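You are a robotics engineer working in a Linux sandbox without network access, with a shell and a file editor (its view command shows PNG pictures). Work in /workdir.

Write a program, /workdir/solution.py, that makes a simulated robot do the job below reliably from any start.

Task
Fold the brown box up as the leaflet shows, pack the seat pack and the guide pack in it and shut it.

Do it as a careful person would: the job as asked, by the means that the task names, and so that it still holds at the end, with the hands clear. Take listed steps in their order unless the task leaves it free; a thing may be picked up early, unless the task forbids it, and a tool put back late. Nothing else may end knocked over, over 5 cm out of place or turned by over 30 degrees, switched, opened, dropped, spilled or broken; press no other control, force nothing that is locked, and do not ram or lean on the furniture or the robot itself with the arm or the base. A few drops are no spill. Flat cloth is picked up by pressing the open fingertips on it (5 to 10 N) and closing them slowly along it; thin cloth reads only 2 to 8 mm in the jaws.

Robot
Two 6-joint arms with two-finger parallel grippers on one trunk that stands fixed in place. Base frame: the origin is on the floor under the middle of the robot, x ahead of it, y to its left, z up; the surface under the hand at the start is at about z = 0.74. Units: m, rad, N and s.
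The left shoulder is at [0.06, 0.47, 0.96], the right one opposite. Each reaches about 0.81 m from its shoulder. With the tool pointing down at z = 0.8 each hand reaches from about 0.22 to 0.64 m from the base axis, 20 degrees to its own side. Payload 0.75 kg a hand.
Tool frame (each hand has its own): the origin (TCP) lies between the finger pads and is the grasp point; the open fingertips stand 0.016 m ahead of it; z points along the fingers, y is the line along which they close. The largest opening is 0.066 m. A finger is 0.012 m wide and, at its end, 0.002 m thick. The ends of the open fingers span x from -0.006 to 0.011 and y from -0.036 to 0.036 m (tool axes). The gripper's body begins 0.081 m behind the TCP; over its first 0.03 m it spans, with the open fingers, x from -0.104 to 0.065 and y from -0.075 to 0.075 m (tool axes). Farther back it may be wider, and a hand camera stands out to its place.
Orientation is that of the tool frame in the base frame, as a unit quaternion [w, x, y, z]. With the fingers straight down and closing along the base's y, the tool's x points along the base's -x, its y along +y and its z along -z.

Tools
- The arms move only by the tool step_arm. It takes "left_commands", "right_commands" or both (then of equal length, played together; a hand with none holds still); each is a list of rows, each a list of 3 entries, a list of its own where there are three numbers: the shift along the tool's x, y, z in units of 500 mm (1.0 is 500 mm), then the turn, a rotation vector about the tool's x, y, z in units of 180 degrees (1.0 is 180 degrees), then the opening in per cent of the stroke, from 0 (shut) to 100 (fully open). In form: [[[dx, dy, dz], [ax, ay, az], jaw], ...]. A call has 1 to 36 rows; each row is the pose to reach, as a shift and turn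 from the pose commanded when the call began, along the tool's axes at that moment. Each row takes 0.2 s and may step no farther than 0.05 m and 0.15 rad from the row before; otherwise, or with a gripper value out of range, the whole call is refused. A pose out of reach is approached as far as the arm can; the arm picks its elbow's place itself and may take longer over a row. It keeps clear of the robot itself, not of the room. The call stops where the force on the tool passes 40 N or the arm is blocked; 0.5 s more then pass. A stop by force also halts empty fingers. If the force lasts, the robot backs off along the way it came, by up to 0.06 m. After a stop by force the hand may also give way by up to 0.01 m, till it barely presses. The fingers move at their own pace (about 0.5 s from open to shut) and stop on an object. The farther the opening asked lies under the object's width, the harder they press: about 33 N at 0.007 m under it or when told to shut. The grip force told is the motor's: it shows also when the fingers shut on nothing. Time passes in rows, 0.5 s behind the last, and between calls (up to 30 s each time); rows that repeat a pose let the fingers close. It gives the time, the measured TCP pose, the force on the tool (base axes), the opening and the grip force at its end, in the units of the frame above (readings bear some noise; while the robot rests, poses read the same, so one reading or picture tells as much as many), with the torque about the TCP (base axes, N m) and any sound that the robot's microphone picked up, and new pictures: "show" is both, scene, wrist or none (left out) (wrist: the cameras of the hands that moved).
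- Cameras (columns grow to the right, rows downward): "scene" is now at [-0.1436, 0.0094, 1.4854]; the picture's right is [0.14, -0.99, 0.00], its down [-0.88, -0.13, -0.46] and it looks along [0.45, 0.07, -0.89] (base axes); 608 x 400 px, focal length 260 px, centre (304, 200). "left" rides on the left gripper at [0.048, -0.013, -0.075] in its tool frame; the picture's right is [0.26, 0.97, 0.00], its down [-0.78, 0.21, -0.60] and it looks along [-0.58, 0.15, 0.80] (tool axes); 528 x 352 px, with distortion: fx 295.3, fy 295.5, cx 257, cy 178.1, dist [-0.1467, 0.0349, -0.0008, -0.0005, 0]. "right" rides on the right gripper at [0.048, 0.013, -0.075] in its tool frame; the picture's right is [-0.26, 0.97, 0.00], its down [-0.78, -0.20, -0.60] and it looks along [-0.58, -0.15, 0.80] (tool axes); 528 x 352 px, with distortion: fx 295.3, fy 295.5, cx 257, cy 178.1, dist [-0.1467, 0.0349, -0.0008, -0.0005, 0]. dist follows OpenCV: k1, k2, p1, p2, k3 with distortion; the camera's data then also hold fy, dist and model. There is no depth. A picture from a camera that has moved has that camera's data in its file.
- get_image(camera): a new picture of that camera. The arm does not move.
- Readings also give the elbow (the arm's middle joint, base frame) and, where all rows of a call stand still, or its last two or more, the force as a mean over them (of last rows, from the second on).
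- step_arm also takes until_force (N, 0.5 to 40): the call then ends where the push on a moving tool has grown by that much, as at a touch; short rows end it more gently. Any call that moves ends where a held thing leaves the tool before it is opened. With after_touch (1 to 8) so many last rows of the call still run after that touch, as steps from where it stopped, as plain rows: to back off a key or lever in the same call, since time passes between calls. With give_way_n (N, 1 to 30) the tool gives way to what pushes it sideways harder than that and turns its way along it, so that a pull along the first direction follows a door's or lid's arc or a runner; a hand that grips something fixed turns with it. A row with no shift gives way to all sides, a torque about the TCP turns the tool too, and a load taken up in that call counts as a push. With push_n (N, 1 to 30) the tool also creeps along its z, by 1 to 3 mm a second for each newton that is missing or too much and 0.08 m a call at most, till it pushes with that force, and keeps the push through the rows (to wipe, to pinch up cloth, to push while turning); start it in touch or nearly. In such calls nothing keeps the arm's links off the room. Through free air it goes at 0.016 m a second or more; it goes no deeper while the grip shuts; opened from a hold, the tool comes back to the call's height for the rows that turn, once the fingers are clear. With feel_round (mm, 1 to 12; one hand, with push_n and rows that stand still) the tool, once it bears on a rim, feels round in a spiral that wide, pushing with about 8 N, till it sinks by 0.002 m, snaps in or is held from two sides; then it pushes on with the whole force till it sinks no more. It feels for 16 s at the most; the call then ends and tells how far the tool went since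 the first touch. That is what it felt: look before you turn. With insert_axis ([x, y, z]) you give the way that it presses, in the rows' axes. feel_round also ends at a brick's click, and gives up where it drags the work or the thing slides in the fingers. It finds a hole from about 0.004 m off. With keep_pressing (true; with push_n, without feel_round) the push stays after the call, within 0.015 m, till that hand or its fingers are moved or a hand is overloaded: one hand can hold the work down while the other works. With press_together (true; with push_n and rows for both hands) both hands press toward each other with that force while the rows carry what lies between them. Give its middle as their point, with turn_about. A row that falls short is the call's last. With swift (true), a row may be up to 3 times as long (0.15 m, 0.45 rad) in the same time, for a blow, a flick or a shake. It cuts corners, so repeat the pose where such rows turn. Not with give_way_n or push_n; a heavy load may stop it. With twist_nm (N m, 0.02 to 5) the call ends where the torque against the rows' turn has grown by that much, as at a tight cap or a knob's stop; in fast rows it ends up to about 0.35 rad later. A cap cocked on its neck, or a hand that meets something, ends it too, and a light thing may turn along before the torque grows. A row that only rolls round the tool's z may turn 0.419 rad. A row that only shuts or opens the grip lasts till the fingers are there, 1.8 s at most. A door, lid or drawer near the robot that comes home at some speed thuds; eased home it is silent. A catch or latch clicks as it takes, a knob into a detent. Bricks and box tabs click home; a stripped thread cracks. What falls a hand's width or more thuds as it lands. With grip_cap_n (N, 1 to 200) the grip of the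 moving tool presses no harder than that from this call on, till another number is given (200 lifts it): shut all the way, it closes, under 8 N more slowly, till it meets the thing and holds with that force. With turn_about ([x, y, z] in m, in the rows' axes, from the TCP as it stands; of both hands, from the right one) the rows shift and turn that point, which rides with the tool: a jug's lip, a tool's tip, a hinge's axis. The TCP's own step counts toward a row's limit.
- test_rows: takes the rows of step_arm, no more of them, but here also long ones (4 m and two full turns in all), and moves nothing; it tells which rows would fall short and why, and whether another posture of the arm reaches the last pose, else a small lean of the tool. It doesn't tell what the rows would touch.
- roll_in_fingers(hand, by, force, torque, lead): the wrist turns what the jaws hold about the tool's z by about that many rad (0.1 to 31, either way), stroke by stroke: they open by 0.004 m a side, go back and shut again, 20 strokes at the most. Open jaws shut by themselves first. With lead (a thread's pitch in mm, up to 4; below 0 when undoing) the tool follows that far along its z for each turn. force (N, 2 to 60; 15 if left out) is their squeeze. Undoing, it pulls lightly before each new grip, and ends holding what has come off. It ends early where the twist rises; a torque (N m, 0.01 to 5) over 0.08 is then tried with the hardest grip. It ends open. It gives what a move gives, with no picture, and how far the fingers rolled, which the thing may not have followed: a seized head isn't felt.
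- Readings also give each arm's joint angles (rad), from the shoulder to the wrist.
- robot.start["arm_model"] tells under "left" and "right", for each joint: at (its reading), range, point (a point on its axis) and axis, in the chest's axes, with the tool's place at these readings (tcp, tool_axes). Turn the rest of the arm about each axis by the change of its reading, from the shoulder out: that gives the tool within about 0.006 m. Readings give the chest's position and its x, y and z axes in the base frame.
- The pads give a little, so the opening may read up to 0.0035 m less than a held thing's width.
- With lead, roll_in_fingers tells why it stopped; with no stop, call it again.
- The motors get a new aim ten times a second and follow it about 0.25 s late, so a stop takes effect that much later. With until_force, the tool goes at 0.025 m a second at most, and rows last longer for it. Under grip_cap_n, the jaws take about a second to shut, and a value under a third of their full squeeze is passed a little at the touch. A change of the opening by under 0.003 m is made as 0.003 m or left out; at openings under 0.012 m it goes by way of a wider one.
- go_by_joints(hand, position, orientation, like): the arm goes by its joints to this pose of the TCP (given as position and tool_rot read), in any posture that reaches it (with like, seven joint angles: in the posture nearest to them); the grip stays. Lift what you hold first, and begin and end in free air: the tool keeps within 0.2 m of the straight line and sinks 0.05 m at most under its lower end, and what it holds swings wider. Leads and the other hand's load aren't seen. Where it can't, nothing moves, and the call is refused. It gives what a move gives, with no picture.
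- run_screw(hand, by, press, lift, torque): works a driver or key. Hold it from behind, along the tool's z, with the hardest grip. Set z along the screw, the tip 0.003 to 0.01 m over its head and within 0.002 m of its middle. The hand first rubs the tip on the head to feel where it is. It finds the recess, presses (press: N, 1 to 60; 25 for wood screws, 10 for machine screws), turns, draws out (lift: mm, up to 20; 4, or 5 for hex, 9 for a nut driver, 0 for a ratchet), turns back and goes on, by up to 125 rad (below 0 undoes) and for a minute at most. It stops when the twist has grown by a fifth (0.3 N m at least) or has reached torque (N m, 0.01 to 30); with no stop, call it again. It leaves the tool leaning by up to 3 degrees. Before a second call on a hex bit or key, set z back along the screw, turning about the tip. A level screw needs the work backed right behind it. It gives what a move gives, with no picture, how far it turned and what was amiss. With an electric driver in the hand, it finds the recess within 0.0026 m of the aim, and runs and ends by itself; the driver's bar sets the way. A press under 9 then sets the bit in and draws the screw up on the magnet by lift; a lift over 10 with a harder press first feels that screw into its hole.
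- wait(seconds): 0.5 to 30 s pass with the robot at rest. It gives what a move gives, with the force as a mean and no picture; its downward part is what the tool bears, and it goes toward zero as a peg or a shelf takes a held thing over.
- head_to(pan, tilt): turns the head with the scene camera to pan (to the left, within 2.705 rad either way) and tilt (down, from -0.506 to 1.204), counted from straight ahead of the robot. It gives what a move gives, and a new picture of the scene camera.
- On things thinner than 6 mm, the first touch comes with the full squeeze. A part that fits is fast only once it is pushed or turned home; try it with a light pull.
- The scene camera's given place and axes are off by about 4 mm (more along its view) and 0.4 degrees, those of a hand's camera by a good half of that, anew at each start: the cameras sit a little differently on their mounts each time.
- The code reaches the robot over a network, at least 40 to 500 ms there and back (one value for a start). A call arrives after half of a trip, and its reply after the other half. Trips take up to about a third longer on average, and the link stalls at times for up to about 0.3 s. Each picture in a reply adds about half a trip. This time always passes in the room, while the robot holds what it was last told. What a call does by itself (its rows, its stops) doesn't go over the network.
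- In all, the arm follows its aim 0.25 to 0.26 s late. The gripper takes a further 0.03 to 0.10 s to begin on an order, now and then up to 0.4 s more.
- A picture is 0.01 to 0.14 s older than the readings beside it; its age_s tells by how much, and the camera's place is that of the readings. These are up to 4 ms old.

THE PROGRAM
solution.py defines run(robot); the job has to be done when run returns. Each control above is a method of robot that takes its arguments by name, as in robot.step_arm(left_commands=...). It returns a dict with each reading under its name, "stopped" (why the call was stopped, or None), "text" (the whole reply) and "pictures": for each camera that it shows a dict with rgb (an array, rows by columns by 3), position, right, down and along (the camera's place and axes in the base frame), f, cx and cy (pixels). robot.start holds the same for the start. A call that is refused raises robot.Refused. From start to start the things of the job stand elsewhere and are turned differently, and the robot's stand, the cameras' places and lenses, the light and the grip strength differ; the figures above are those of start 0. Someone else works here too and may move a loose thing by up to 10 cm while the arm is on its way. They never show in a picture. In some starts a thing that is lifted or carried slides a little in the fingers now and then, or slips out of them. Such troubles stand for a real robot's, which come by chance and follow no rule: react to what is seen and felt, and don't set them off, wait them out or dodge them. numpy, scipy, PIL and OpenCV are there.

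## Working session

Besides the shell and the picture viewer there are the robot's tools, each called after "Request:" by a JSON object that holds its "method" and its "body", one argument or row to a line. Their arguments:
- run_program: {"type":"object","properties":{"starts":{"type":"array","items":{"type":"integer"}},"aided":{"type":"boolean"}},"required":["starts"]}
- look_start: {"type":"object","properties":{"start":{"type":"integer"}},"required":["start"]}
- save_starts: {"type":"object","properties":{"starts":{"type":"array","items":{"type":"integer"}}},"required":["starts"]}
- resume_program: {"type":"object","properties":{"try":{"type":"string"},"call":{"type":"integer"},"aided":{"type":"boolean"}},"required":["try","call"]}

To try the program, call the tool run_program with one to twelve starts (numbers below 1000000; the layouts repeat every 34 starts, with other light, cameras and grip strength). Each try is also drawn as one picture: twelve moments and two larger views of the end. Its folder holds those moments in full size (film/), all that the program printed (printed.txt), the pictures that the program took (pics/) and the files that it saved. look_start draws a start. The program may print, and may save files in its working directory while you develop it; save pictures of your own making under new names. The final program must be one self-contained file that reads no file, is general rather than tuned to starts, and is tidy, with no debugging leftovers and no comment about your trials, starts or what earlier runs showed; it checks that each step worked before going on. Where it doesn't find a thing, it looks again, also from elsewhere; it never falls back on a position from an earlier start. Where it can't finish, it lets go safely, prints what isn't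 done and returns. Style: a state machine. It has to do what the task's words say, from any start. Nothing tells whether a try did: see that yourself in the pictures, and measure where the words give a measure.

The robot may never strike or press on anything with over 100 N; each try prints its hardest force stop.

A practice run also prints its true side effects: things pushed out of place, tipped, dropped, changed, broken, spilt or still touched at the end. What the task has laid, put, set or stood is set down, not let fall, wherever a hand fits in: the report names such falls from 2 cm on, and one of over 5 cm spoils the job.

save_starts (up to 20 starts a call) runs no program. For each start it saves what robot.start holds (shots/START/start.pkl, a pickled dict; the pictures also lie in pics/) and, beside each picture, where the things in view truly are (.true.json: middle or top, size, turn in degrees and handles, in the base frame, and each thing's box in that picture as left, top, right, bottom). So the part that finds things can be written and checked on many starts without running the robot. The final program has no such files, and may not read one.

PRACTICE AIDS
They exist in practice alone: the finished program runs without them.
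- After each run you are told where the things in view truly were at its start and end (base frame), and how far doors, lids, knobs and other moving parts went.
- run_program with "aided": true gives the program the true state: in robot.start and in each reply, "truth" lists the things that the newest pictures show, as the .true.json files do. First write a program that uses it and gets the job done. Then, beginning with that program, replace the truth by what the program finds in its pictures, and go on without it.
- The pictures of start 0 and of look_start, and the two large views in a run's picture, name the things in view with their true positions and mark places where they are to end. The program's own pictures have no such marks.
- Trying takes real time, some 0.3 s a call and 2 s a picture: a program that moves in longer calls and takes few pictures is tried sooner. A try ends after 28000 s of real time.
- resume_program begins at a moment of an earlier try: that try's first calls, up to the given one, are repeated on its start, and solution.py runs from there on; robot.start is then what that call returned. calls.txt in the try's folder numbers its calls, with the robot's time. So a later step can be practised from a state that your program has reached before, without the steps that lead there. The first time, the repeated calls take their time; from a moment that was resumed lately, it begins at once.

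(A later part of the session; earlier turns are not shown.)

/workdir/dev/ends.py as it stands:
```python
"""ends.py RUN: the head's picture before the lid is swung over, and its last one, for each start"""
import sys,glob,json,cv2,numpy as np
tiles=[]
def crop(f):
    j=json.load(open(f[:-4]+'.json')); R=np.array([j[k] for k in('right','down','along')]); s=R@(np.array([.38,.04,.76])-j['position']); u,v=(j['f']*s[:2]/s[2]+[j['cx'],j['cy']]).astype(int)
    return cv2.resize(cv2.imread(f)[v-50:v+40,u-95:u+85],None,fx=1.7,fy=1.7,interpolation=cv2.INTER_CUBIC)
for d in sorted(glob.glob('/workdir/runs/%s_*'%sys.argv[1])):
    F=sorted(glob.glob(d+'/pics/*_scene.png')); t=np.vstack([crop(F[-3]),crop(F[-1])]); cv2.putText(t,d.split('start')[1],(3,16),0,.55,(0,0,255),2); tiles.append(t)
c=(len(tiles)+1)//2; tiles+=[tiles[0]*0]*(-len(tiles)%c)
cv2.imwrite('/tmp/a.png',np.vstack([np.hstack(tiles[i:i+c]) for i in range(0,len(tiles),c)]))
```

```bash
cd /workdir && python3 dev/ends.py 094; for d in runs/094_*; do echo "== $d: $(cat $d/printed.txt | tr '\n' '|')"; done; python3 - <<'E'
import cv2,glob,numpy as np
rows=[]
for s in range(224,236):
    F=sorted(glob.glob(f'runs/094_start{s}/film/*.png'))
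    a,b=cv2.imread(F[0])[:260,120:560],cv2.imread(F[-1])[:260,120:560]
    t=np.hstack([a,b]); t=cv2.resize(t,None,fx=620/t.shape[1],fy=620/t.shape[1],interpolation=cv2.INTER_AREA); cv2.putText(t,str(s),(3,20),0,.7,(0,0,255),2); rows.append(t)
cv2.imwrite('/tmp/b.png',np.vstack([np.hstack(rows[i:i+3]) for i in range(0,12,3)]))
E
```

```text
== runs/094_start224: 
== runs/094_start225: 
== runs/094_start226: 
== runs/094_start227: 
== runs/094_start228: 
== runs/094_start229: 
== runs/094_start230: 
== runs/094_start231: pack: stopped in row 6 (left hand): the held thing left the tool; the commanded pose is now the measured one|
== runs/094_start232: 
== runs/094_start233: 
== runs/094_start234: 
== runs/094_start235: 
```

View /tmp/a.png

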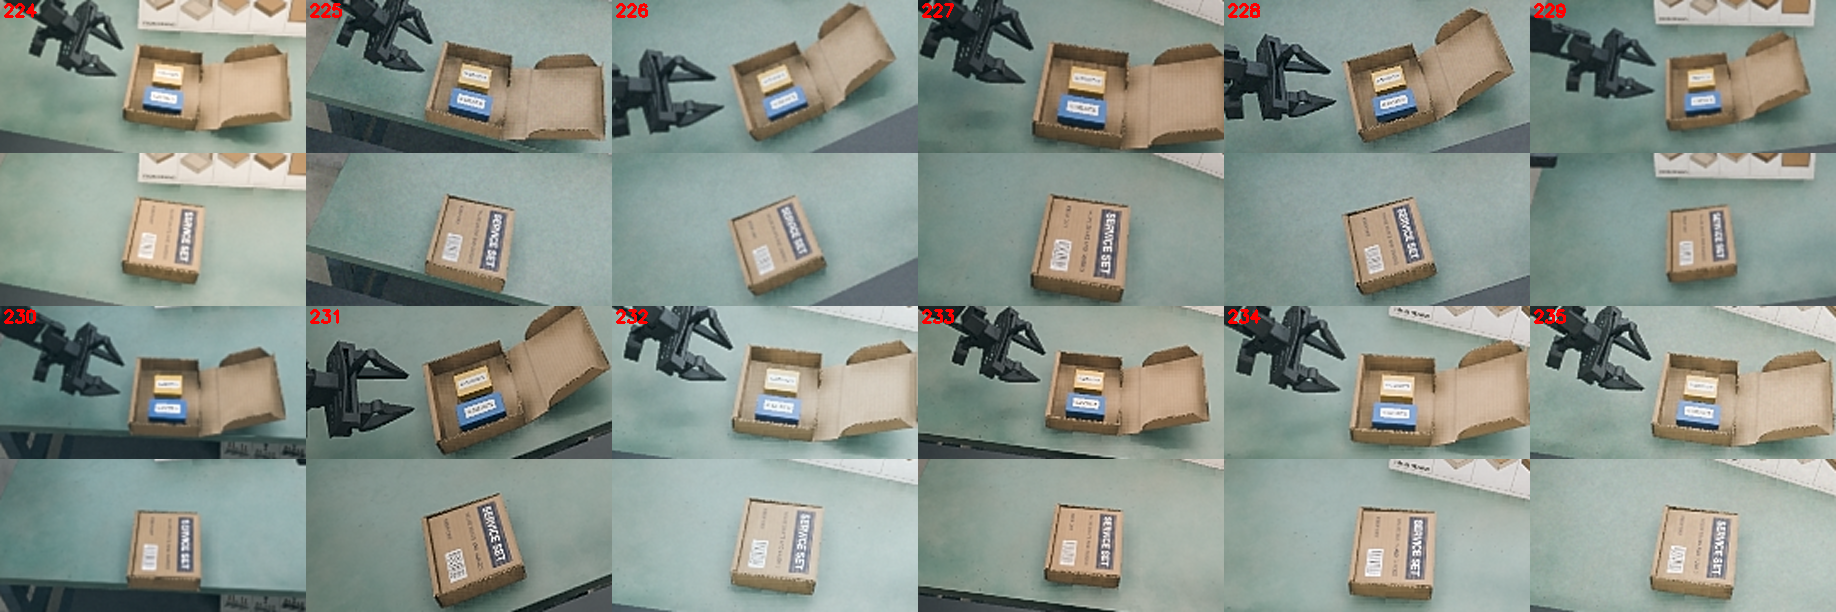

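View /tmp/b.png

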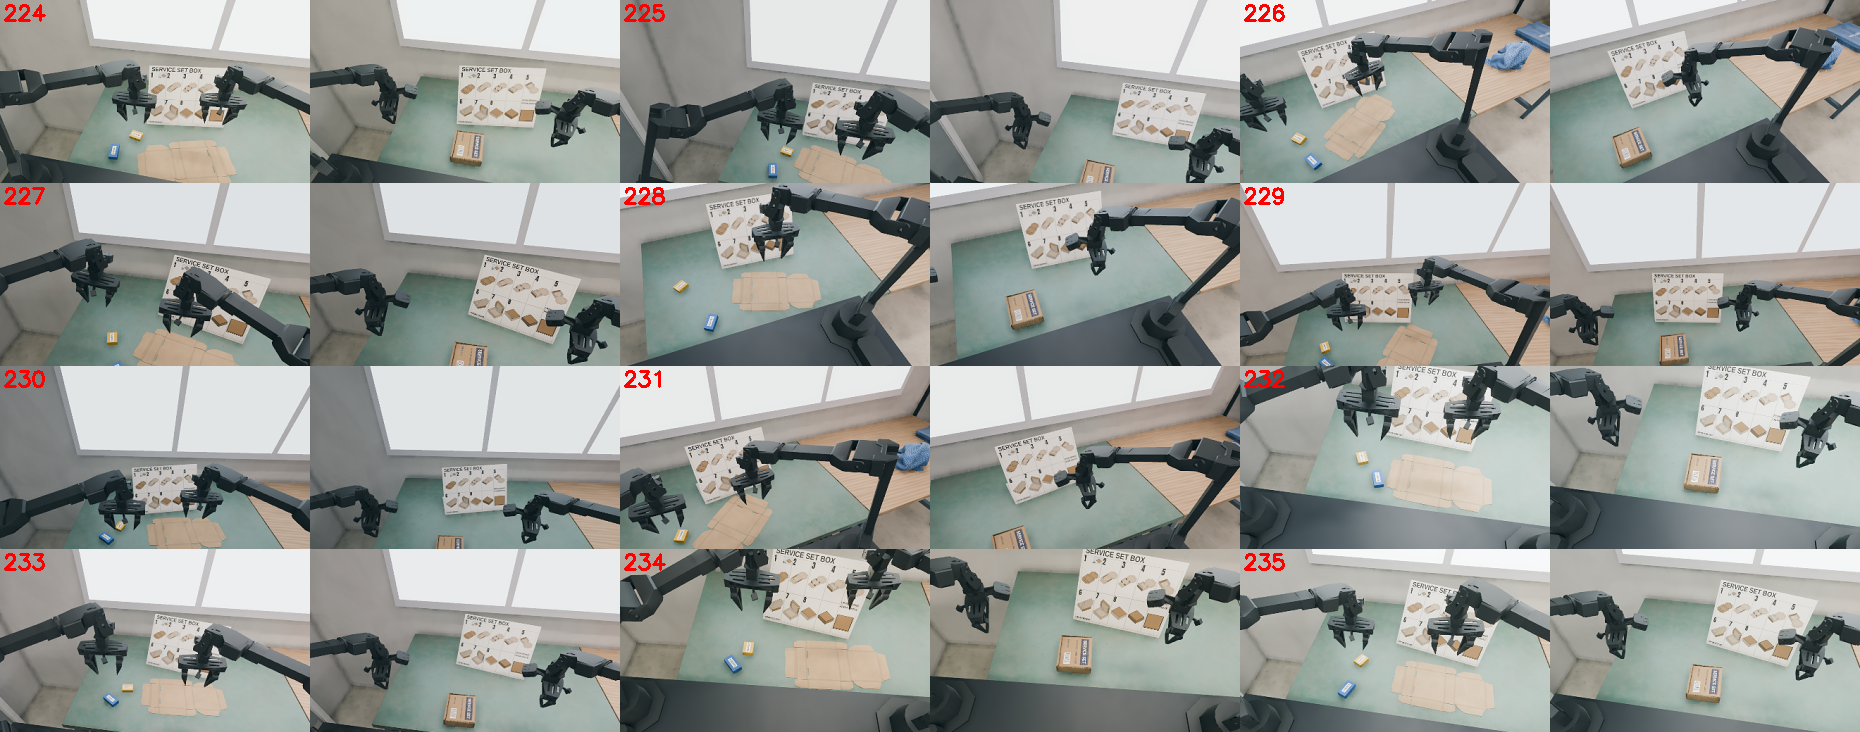

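```bash
cd /workdir && sed -n 1,560p solution.py
```

```text
"""Fold the brown box as the leaflet shows, pack the seat pack and the guide pack in it and shut it.

Poses in the base frame are in metres. Places on the box are in millimetres, in its own axes as
it lies flat: u across, v from the lid toward the front wall, w up. Angles are in degrees.
"""
import collections
import contextlib
import copy
import itertools
import re

import cv2
import numpy as np
from scipy.spatial.transform import Rotation

LEFT, RIGHT = HANDS = ('left', 'right')
SCENE = 'scene'
X, Y, Z = np.eye(3)
FREE = np.zeros(3)
TABLE = 0.74
CARD = 0.003
CENTROID = -60                                             # v of the flat blank's middle
END = {1: '+', -1: '-'}


class Trouble(Exception):
    """A step did not go as it should."""


# ---------------------------------------------------------------- geometry

def sind(angle):
    return np.sin(np.radians(angle))


def cosd(angle):
    return np.cos(np.radians(angle))


def polar(angle):
    return np.array([cosd(angle), sind(angle)])


def wrap(angle, half_turn=np.pi):
    return (angle + half_turn) % (2 * half_turn) - half_turn


def norm(vector):
    return float(np.linalg.norm(vector))


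def unit(vector):
    return np.array(vector, float) / norm(vector)


def turned(rotvec):
    return cv2.Rodrigues(np.array(rotvec, float))[0]


def rotvec(R):
    return Rotation.from_matrix(R).as_rotvec()


def spin(axis, angle):
    return turned(np.array(axis) * np.radians(angle))


def axes(z, x):
    """The frame whose z lies along z and whose x lies nearest to x."""
    z = unit(z)
    x = unit(np.array(x, float) - z * np.dot(x, z))
    return np.column_stack([x, np.cross(z, x), z])


def orthonormal(columns):
    u, _, vt = np.linalg.svd(np.array(columns, float).T)
    return u @ vt


def leaning(azimuth, tilt):
    """Fingers down but for a tilt toward the azimuth, closing across it; the camera looks that way."""
    return spin(Z, azimuth) @ spin(Y, -tilt) @ axes(-Z, -X)


def cuboid(xs, ys, zs):
    return np.array([(x, y, z) for x in xs for y in ys for z in zs], float)


def steps(first, last, size):
    """Even steps of at most this size, without the first value."""
    count = int(np.max(np.abs(np.subtract(last, first)) / size)) + 1
    return np.linspace(first, last, count + 1)[1:]


# ---------------------------------------------------------------- the things

def panel(parent, pivot, axis, outline, thick=CARD):
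    """A flat convex piece that turns about a crease in its parent."""
    ring = np.c_[outline, np.zeros(len(outline))] * 1e-3
    return dict(parent=parent, pivot=np.array([*pivot, 0]) * 1e-3, axis=np.array([*axis, 0.]),
                corners=np.r_[ring + Z * thick / 2, ring - Z * thick / 2])


def both_sides(half):
    return half + [(-u, v) for u, v in half[::-1]]


def blank_panels():
    """The cut of the blank. Names end in + or - for the side of u."""
    cut = {
        'base': panel(None, (0, 0), (1, 0), both_sides([(81.5, -71.6), (81.5, 71.6)])),
        'front': panel('base', (0, 71.6), (1, 0), both_sides([(82.5, 71.6), (82.5, 114.6)])),
        'top': panel('front', (0, 114.6), (1, 0), both_sides([(78.9, 114.6), (78.5, 121.4)])),
        'inner': panel('top', (0, 121.4), (1, 0), both_sides([(78.5, 121.4), (76.1, 162.5)])),
        'back': panel('base', (0, -71.6), (-1, 0), both_sides([(81.1, -114.5), (81.1, -71.6)])),
        'lid': panel('back', (0, -114.5), (-1, 0), both_sides([(77.5, -247.6), (77, -114.5)])),
        'flap': panel('lid', (0, -247.6), (-1, 0), both_sides([(60.3, -282.1), (72.2, -247.6)])),
    }
    for s, end in END.items():
        def own(outline):
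            return [(s * u, v) for u, v in outline]
        cut['side' + end] = panel('base', (s * 81.5, 0), (0, -s), own(
            [(81.5, -68.2), (124.5, -68.2), (124.5, 68.2), (81.5, 68.2)]))
        cut['front ear' + end] = panel('side' + end, (0, 68.2), (1, 0), own(
            [(84.7, 68.2), (122.5, 68.2), (122.5, 103.1), (112.7, 123.1), (84.7, 123.1)]))
        cut['back ear' + end] = panel('side' + end, (0, -68.2), (-1, 0), own(
            [(84.7, -119.3), (112.3, -119.3), (122.5, -99.3), (122.5, -68.2), (84.7, -68.2)]))
        cut['wing' + end] = panel('lid', (s * 77, 0), (0, -s), own(
            [(77, -241), (111.6, -227.4), (111.6, -160.1), (104.3, -145.5), (97.1, -134.6),
             (88.8, -125.7), (77, -121.5)]))
    return cut


class Thing:
    """The place of a thing and the angles of its creases. Its shapes are the angles that it may
    have taken since it was last seen. Its tint weighs a pixel's warmth and greenness so that the
    thing stands out from the table."""

    def __init__(self, name, panels, tint):
        self.name, self.panels, self.tint = name, panels, tint
        self.size = np.ptp(panels['base']['corners'], axis=0)
        self.creases = [name for name in panels if name != 'base']
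        self.keys = ['x', 'y', 'z', 'yaw', 'pitch', 'roll'] + self.creases
        self.state = {**dict.fromkeys(self.keys, 0.), 'x': .4, 'z': TABLE + self.size[2] / 2}
        self.shapes = [{}]

    def __getitem__(self, key):
        return self.state[key]

    def but(self, changes):
        other = copy.copy(self)
        other.state = {**self.state, **changes}
        return other

    def placed(self, x, y, yaw):
        return self.but(dict(x=x, y=y, yaw=yaw))

    def resting(self, level=TABLE, pitch=0, roll=0):
        """The shape in which the thing, tilted so, reaches down to this level."""
        shape = dict(pitch=pitch, roll=roll)
        return {**shape, 'z': level + np.abs(self.but(shape).R[2]) @ self.size / 2}

    @property
    def R(self):
        return spin(Z, self['yaw']) @ spin(Y, self['pitch']) @ spin(X, self['roll'])

    @property
    def middle(self):
        return np.array([self['x'], self['y'], self['z']])

    def frame(self, name):
        piece = self.panels[name]
        if piece['parent'] is None:
            return self.R, self.middle
        R, origin = self.frame(piece['parent'])
        bend = spin(piece['axis'], self[name])
        return R @ bend, origin + R @ (piece['pivot'] - bend @ piece['pivot'])

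    def at(self, u, v, w=0, on='base'):
        R, origin = self.frame(on)
        return origin + R @ np.array([u, v, w]) * 1e-3

    def local(self, point):
        return (point - self.middle) @ self.R * 1e3

    def solids(self):
        frames = {name: self.frame(name) for name in self.panels}
        return {name: self.panels[name]['corners'] @ R.T + origin for name, (R, origin) in frames.items()}

    def corners(self):
        return np.vstack(list(self.solids().values()))

    def carried(self, pose, other):
        """Where a pose goes if it keeps its place on this thing as that moves to the other's place."""
        turn = other.R @ self.R.T
        return other.middle + turn @ (pose[0] - self.middle), turn @ pose[1]

    def follow(self, before, after):
        """Move along the table as a hand did that went from one pose to another."""
        turn = np.degrees(rotvec(after[1] @ before[1].T)[2])
        x, y, _ = after[0] + spin(Z, turn) @ (self.middle - before[0])
        self.state = self.placed(x, y, self['yaw'] + turn).state

    def carries(self, crease, name):
        return name is not None and (name == crease or self.carries(crease, self.panels[name]['parent']))


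def pack(name, length, width, height, tint):
    outline = both_sides([(length / 2, -width / 2), (length / 2, width / 2)])
    return Thing(name, {'base': panel(None, (0, 0), (1, 0), outline, height * 1e-3)}, tint)


# ---------------------------------------------------------------- the arms

JOINTS = [0, 1, 3, 4, 5, 6]                                # readings that belong to real joints
STIFFNESS = np.array([135., 215., 220., 30., 68., 20.])    # of the joints, N m per rad
STICKING = np.array([1, .2, .5, 1, 1, 1])                  # share of their friction met while pressing
SAG = .68                                                  # share of their mean lag that is due to weight
TIP = np.array([0.003, 0, 0.0172])                         # middle of the fingertips in the tool frame
FINGER = [(0, (-6, 5), (0, 2)), (-48, (-21, 14), (3, 23)), (-70, (-31, 24), (5, 27)), (-97, (-25, 15), (6, 27))]


def wrench(force):
    return np.r_[force, np.zeros(6 - len(force))]


def opening(gap):
    """Per cent of the stroke that leaves this many millimetres between the fingertips."""
    return float(np.clip((gap - 2) / .66, 0, 100))


class Chain:
    """Forward and inverse kinematics of one arm."""

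    def __init__(self, start, hand):
        model = start['arm_model'][hand]
        chest, A = np.array(start['chest position']), np.array(start['chest axes']).T
        self.zero, self.limits = np.array(model['at'])[JOINTS], np.array(model['range'])[JOINTS]
        self.points = np.array(model['point'])[JOINTS] @ A.T + chest
        self.axes = np.array([unit(axis) for axis in np.array(model['axis'])[JOINTS] @ A.T])
        self.tcp, self.tool = A @ model['tcp'] + chest, orthonormal(np.array(model['tool_axes']) @ A.T)
        p, R, points, axis = self.forward(np.zeros(6))
        up = axis[0] * np.sign(axis[0][2])
        self.mount = axes(up, np.cross(axis[1], up))
        self.signs = np.sign([axis[0] @ up, 1, axis[2] @ axis[1], axis[3] @ up, axis[4] @ axis[1], axis[5] @ up])
        self.shoulder, self.hand, self.rest = points[1], R.T @ (p - points[4]), self.mount.T @ R
        elbow = self.mount.T @ (points[2] - points[1])
        self.upper, self.fore = norm(elbow), norm(points[4] - points[2])
        self.bend = np.arctan2(elbow[0], elbow[2])

    def forward(self, q):
        """The TCP's pose, and a point on each joint's axis and that axis."""
        R, t, points, axis = np.eye(3), np.zeros(3), [], []
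        for point, direction, angle in zip(self.points, self.axes, q - self.zero):
            points.append(R @ point + t)
            axis.append(R @ direction)
            turn = turned(axis[-1] * angle)
            R, t = turn @ R, turn @ (t - points[-1]) + points[-1]
        return R @ self.tcp + t, R @ self.tool, np.array(points), np.array(axis)

    def jacobian(self, q, offset=FREE):
        p, R, points, axis = self.forward(q)
        return np.vstack([np.cross(axis, p + R @ offset - points).T, axis.T])

    def inverse(self, p, R, near=None):
        """Joint angles for a pose of the TCP, and by how much they miss it."""
        wrist = self.mount.T @ (p - R @ self.hand - self.shoulder)
        a, b = self.upper, self.fore
        d = min(norm(wrist), a + b)
        pan, slope = np.arctan2(wrist[1], wrist[0]), np.arctan2(np.hypot(*wrist[:2]), wrist[2])
        upper = slope - np.arccos(np.clip((a * a + d * d - b * b) / (2 * a * d), -1, 1))
        fore = slope + np.arccos(np.clip((b * b + d * d - a * a) / (2 * b * d), -1, 1))
        M = turned(-Y * fore) @ turned(-Z * pan) @ self.mount.T @ R @ self.rest.T
        twist, roll = np.arctan2(M[1, 2], M[0, 2]), np.arctan2(M[2, 1], -M[2, 0])
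        arm, pitch = (pan, upper - self.bend, fore - upper + self.bend), np.arccos(np.clip(M[2, 2], -1, 1))
        options = [wrap(np.array([*arm, twist + flip, pitch * sign, roll + flip])) * self.signs
                   for flip, sign in ((0, 1), (np.pi, -1))]
        if near is None:
            q = min(options, key=lambda c: abs(c[3]) + 9 * (abs(c[5]) > 3))
        else:
            q = min(options, key=lambda c: np.abs(wrap(c - near)).sum())
        beyond = np.maximum(np.maximum(self.limits[:, 0] - q, q - self.limits[:, 1]), 0).sum()
        return q, norm(wrist) - d + .2 * beyond


class Arm:
    """One arm: its readings, its last command, and how both differ from where its fingertips are."""

    def __init__(self, start, name):
        self.name, self.chain = name, Chain(start, name)
        self.offset = np.zeros(6)                                   # true joint angles less their readings
        self.low = np.radians([-.25, 0, -.2, -.3, -.3, -.4])        # how far the joints rest from their aims
        self.high = np.radians([.25, .5, .8, .3, .35, .4])
        self.read(start)
        self.jaw = 100.
        self.settle()

    def read(self, reply):
        w, x, y, z = reply[self.name + '_tool_rot']
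        place, turn = np.array(reply[self.name + '_position']), Rotation.from_quat([x, y, z, w]).as_matrix()
        self.width, self.load = reply[self.name + '_width'] * 1e3, np.array(reply[self.name + '_contact_force'])
        q = np.array(reply[self.name + '_joint angles'])[JOINTS]
        p, R = self.chain.forward(q)[:2]
        weight = np.repeat([1e4, 7e2], 3)
        error = np.r_[place - p, rotvec(turn @ R.T)]
        A = np.vstack([self.chain.jacobian(q) * weight[:, None], np.eye(6) * 1e3])
        self.q = q + np.linalg.lstsq(A, np.r_[weight * error, np.zeros(6)], rcond=None)[0]

    def settle(self):
        """After a stop the robot commands the measured pose, raised by the arm's sag."""
        self.command = self.chain.forward(self.q - SAG * self.slack(self.q)[0])[:2]
        self.goal, self.drag, self.force = self.q, np.zeros(6), np.zeros(6)

    def pose(self, q=None):
        """Where the fingertips truly are."""
        p, R = self.chain.forward((self.q if q is None else q) + self.offset)[:2]
        return p + R @ TIP, R

    def aim(self):
        return self.pose(self.goal)

    def solve(self, p, R, near=None):
        q, miss = self.chain.inverse(p - R @ TIP, R, None if near is None else near + self.offset)
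        return q - self.offset, miss

    def reach(self, p, R, near=None):
        q, miss = self.solve(p, R, near)
        if miss > 1e-3:
            raise Trouble('the %s hand cannot reach %s' % (self.name, p.round(3)))
        return q

    def reach_of(self, p, R):
        """How far the wrist is from the shoulder."""
        return norm(p - R @ (TIP + self.chain.hand) - self.chain.shoulder)

    def margin(self, poses):
        """How far (rad) a path keeps from the joints' limits and from a stretched wrist."""
        q, worst = None, 1.
        for p, R in poses:
            last, (q, miss) = q, self.solve(p, R, q)
            room = np.minimum(q - self.chain.limits[:, 0], self.chain.limits[:, 1] - q).min()
            jump = 0 if last is None else np.abs(q - last).max()
            worst = min(worst, room - 20 * miss, abs(q[4]) - .15, 2 - jump)
        return worst

    def slack(self, q):
        """Middle and half width of the lag that sag and friction leave in each joint."""
        chain, high = self.chain, self.high.copy()
        high[1] += .077 * (chain.upper * np.sin(q[1] + chain.bend) + chain.fore * np.sin(q[1] + q[2]))
        return (self.low + high) / 2, (high - self.low) / 2

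    def commands(self, rows):
        """The TCP commands that bring the fingertips through these rows with their forces."""
        q, out = self.goal if self.force.any() else self.q, []
        for p, R, jaw, force in rows:
            last, q = q, self.reach(p, R, q)
            if force[2] < -7:
                self.drag = np.clip((q - last) / np.radians(.3), -1, 1) * STICKING
            else:
                self.drag = np.clip(self.drag + (q - last) / np.radians(.12), -1, 1)
            middle, half = self.slack(q)
            spring = self.chain.jacobian(q + self.offset, TIP).T @ wrench(force) / STIFFNESS
            out.append((*self.chain.forward(q - middle + self.drag * half + spring)[:2], jaw))
        self.goal, self.force = q, wrench(rows[-1][3])
        return out

    def learn(self, before):
        """After a move through free air, note how far each joint that moved has lagged."""
        middle, half = self.slack(self.q)
        lag = self.q - self.chain.inverse(*self.command, self.q)[0] - middle + self.drag * half
        moved = (self.goal - before) * self.drag > np.radians(.6)
        for j in np.flatnonzero(moved & (np.abs(self.drag) == 1)):
            if j not in (3, 5) or abs(self.q[4]) > .5:
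                (self.low if self.drag[j] > 0 else self.high)[j] += .3 * np.clip(lag[j], -.005, .005)

    def solids(self):
        """The hand's parts as convex solids in the base frame."""
        half, camera = self.width / 2, 13 if self.name == RIGHT else -13
        parts = [np.vstack([cuboid(xs, [s * (half + y) for y in ys], [z]) for z, xs, ys in FINGER[i:i + 2]])
                 for s in (1, -1) for i in range(3)]
        parts += [cuboid((-34, 24), (-75, 75), (-130, -97)), cuboid((-109, -30), (-24, 24), (-158, -106)),
                  cuboid((-35, 25), (-27, 27), (-235, -130)), cuboid((24, 60), (camera - 11, camera + 11), (-102, -82))]
        p, R = self.pose()
        return [part @ R.T * 1e-3 + p for part in parts]

    def links(self):
        points, block = self.chain.forward(self.q + self.offset)[2], cuboid(*[(-.035, .035)] * 3)
        return [np.r_[block + points[i], block + points[j]] for i, j in ((1, 2), (2, 4))]


# ---------------------------------------------------------------- seeing

NEAR = 0.02                                                # nothing nearer to a camera is drawn
SUPPORT = .55                                              # least share of an outline that has to be seen
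CELL = 0.004                                               # of the plan view of the table
PLAN = np.stack(np.broadcast_arrays(np.arange(0, .95, CELL)[:, None], np.arange(-.9, .7, CELL), TABLE), -1)
TEAL = np.array([.94, 1.04, 1.01])
WORKSPACE = cuboid((.28, .6), (-.6, .33), [TABLE])
AREA = (np.abs(PLAN - [.47, -.085, TABLE]) < [.25, .515, 1]).all(2)   # in which a thing's middle is sought
PLATE = cuboid((0, .187), (-.6, .6), (.775, .833))          # on which the arms stand


def sample(image, pixels):
    flat = np.asarray(pixels, np.float32).reshape(len(pixels), -1, 2)
    return cv2.remap(image, flat[..., 0], flat[..., 1], cv2.INTER_LINEAR).reshape(pixels.shape[:-1])


class View:
    """One picture, freed of its distortion, and the place of the camera that took it."""

    def __init__(self, camera, picture, arm=None, balance=None):
        self.camera, self.arm, self.f = camera, arm, picture['f']
        self.given = np.array(picture['position'], float), orthonormal([picture[k] for k in ('right', 'down', 'along')])
        self.origin, self.R = self.given
        rgb = np.asarray(picture['rgb'])
        rim = 24 if 'dist' in picture else 0
        self.shape = rgb.shape[0] + 2 * rim, rgb.shape[1] + 2 * rim
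        self.centre = np.array([picture['cx'], picture['cy']]) + rim
        lens = np.array([[self.f, 0, picture['cx']], [0, picture.get('fy', self.f), picture['cy']], [0, 0, 1]])
        ideal = np.array([[self.f, 0, self.centre[0]], [0, self.f, self.centre[1]], [0, 0, 1]])
        maps = cv2.initUndistortRectifyMap(lens, np.array(picture.get('dist', [0] * 5), float), None, ideal,
                                           self.shape[::-1], cv2.CV_32FC1)
        colour = cv2.remap(cv2.GaussianBlur(rgb.astype(np.float32), (0, 0), .6), *maps, cv2.INTER_LINEAR)
        self.light = colour.mean(2)
        self.inside = cv2.erode(cv2.remap(np.ones(rgb.shape[:2], np.uint8), *maps, cv2.INTER_NEAREST),
                                np.ones((5, 5)), borderValue=0) > 0
        self.dark = self.light < .45 * np.percentile(self.light[self.inside], 85)
        self.balance = self.table_balance(colour) if balance is None else balance
        colour = np.minimum(colour * self.balance, 265)
        tone = np.log((colour + 10) / (285 - colour))      # undoes the paling of bright colours
        self.warmth = (tone @ [1, -.6, -.4]).astype(np.float32)
        self.green = (tone @ [-.5, 1, -.5]).astype(np.float32)
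        if arm:
            self.q = arm.q

    def table_balance(self, colour):
        """The gains of red, green and blue that give the table its usual colour in this camera."""
        seen = colour[self.inside & ~self.dark & self.mask([WORKSPACE])]
        if len(seen) < 1000:
            return np.ones(3)
        green = seen[:, 1] / seen.sum(1)
        table = np.median(seen[green >= np.percentile(green, 60)], axis=0)
        return table.mean() / table * TEAL

    def place(self, mount, offset=None):
        """Put the camera where errors of its mount and of the arm's joints take it."""
        origin, R = self.given
        if self.arm:
            p0, R0 = self.arm.chain.forward(self.q)[:2]
            p1, R1, self.joint_points, self.joint_axes = self.arm.chain.forward(self.q + offset)
            origin, R = p1 + R1 @ R0.T @ (origin - p0), R1 @ R0.T @ R
        self.origin, self.R = origin + R @ mount[:3], R @ turned(mount[3:])

    def project(self, points):
        seen = (points - self.origin) @ self.R
        return self.f * seen[..., :2] / np.maximum(seen[..., 2:], 1e-3) + self.centre

    def hull(self, solid):
        """The corners of a convex solid that make its outline in the picture, in order."""
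        depth = (solid - self.origin) @ self.R[:, 2] - NEAR
        ahead = depth > 0
        if not ahead.any():
            return solid[:0]
        if not ahead.all():
            share = (depth[ahead, None] / (depth[ahead, None] - depth[~ahead]))[..., None]
            solid = np.r_[solid[ahead], (solid[ahead, None] * (1 - share) + solid[~ahead] * share).reshape(-1, 3)]
        return solid[cv2.convexHull(self.project(solid).astype(np.float32), returnPoints=False).ravel()]

    def fill(self, hulls):
        mask = np.zeros(self.shape, np.uint8)
        for hull in hulls:
            if len(hull):
                cv2.fillConvexPoly(mask, np.round(self.project(hull) * 4).astype(np.int32), 1, shift=2)
        return mask

    def mask(self, solids, grow=0):
        mask = self.fill([self.hull(solid) for solid in solids])
        return cv2.dilate(mask, np.ones((2 * grow + 1,) * 2)) > 0

    def classify(self, thing, hidden, card, anywhere):
        """Score each pixel from 1, coloured like the thing, to -1; 0 is for what tells nothing.
        Where card lies behind a pack, the pack has to stand out from that."""
        known, solids = self.inside & ~hidden, thing.solids().values()
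        tone = thing.tint[0] * self.warmth + thing.tint[1] * self.green
        self.known, self.card = known, card
        if (card & known).sum() > 100:
            tone -= card * self.card_tone(tone[card & known], self.light[card & known])
        if anywhere:
            inner = outer = tone[known & ~self.dark & self.mask([WORKSPACE])]
        else:
            within, around = self.mask(solids), self.mask(solids, 40 if self.arm else 12)
            inner, outer = (tone[known & ~self.dark & part] for part in (within, around & ~within))
        if len(outer) < 100:
            self.score = np.zeros(self.shape, np.float32)
            return
        low = np.percentile(outer, 30 if thing.creases else 55)
        low = np.median(outer[np.abs(outer - low) < .2])
        faintest = .13 if thing.creases and not anywhere else .3
        inner = inner[inner > low + faintest]
        high = np.median(inner) if len(inner) > 20 else low + .7
        score = np.clip((tone - low) / np.clip((high - low) / 2, .73 * faintest, .55) - 1, -1, 1)
        if not thing.creases:
            label = np.ones((int(.028 * self.f / max(norm(thing.middle - self.origin), .12)) | 1,) * 2)
            score = cv2.morphologyEx(np.where(known & ~self.dark, score, -1), cv2.MORPH_CLOSE, label).clip(score)
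        shade = cv2.morphologyEx((self.dark & (score < 0)).astype(np.uint8), cv2.MORPH_OPEN, np.ones((5, 5)))
        self.score = (score * (known & (cv2.dilate(shade, np.ones((5, 5))) == 0))).astype(np.float32)

    def card_tone(self, tones, lights):
        """The tone that card has at each pixel's brightness. It is richer in the shade."""
        parts = np.array_split(np.argsort(lights), 8)[:-1]
        tones = np.maximum.accumulate([np.percentile(tones[part], 60) for part in parts[::-1]])[::-1]
        return np.interp(self.light, [np.median(lights[part]) for part in parts], np.maximum(tones, 0))

    def plans(self):
        """Plan views of the table with the scores for the thing, and with those for bare table or card."""
        greens = self.green[self.known & self.mask([WORKSPACE])]
        level = np.percentile(greens, 70) if len(greens) else 0
        bare = (np.clip(1 + (self.green - level) / .08 + 9 * self.card, -1, 1) * self.known).astype(np.float32)
        ahead = (PLAN - self.origin) @ self.R[:, 2] > NEAR
        return [sample(image, self.project(PLAN)) * ahead for image in (self.score, bare)]

    def match(self, thing, plans):
        """How well the thing, turned as it is, matches the plan views with its middle in each cell."""
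        shadows = [(self.origin + (solid - self.origin) * ((TABLE - self.origin[2]) / (solid[:, 2:] - self.origin[2]))
                    - thing.middle)[:, 1::-1] / CELL for solid in thing.solids().values()]
        span = np.vstack(shadows + [(0, 0)]).clip(-99, 99)
        middle = 6 - np.floor(span.min(0)).astype(int)
        shape = np.zeros((span.max(0).astype(int) + middle + 7)[::-1], np.uint8)
        for shadow in shadows:
            cv2.fillConvexPoly(shape, cv2.convexHull(np.round((shadow + middle) * 4).astype(np.int32)), 1, shift=2)
        shape = shape.astype(np.float32)
        ring = (cv2.dilate(shape, np.ones((9, 9))) - shape) / 2
        return sum(cv2.filter2D(plan, -1, template, anchor=tuple(middle.tolist()), borderType=cv2.BORDER_CONSTANT)
                   for plan, template in zip(plans, (shape - ring, ring)))

    def outline(self, thing):
        """Points along the thing's outline: their panel, place, pixel and outward normal."""
        hulls = {name: self.hull(solid) for name, solid in thing.solids().items()}
        self.covered = self.fill(hulls.values())
        start, end = np.vstack(list(hulls.values())), np.vstack([np.roll(h, -1, 0) for h in hulls.values()])
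        owner = np.repeat(np.arange(len(hulls)), [len(h) for h in hulls.values()])
        count = (np.linalg.norm(end - start, axis=1) / .005).astype(int)
        edge = np.repeat(np.arange(len(count)), count)
        share = (np.arange(len(edge)) - np.repeat(np.cumsum(count) - count, count) + .5) / count[edge]
        points = start[edge] + (end - start)[edge] * share[:, None]
        pixels, along = self.project(points), (self.project(end) - self.project(start))[edge]
        normals = along[:, ::-1] * [1, -1] / np.maximum(np.linalg.norm(along, axis=1), 1e-6)[:, None]
        keep = (pixels > 3).all(1) & (pixels < np.array(self.shape[::-1]) - 4).all(1)
        beside = np.round(pixels[keep] + 2.2 * normals[keep]).astype(int)
        keep[keep] = self.covered[beside[:, 1], beside[:, 0]] == 0
        return owner[edge][keep], points[keep], pixels[keep], normals[keep]

    def edges(self, pixels, normals, radius):
        """How far out along each normal the thing's colour ends, and how clearly."""
        pitch = max(radius / 8, .5)
        reach, side = int(round(radius / pitch)), max(3, int(round(2 / pitch)))
        line = np.arange(-reach - side + .5, reach + side) * pitch
        image = self.score if pitch < 1.5 else cv2.blur(self.score, (int(pitch) | 1,) * 2)
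        profile = sample(image, pixels[:, None] + line[:, None] * normals[:, None])
        sums = np.c_[np.zeros(len(pixels)), np.cumsum(profile, 1)]
```

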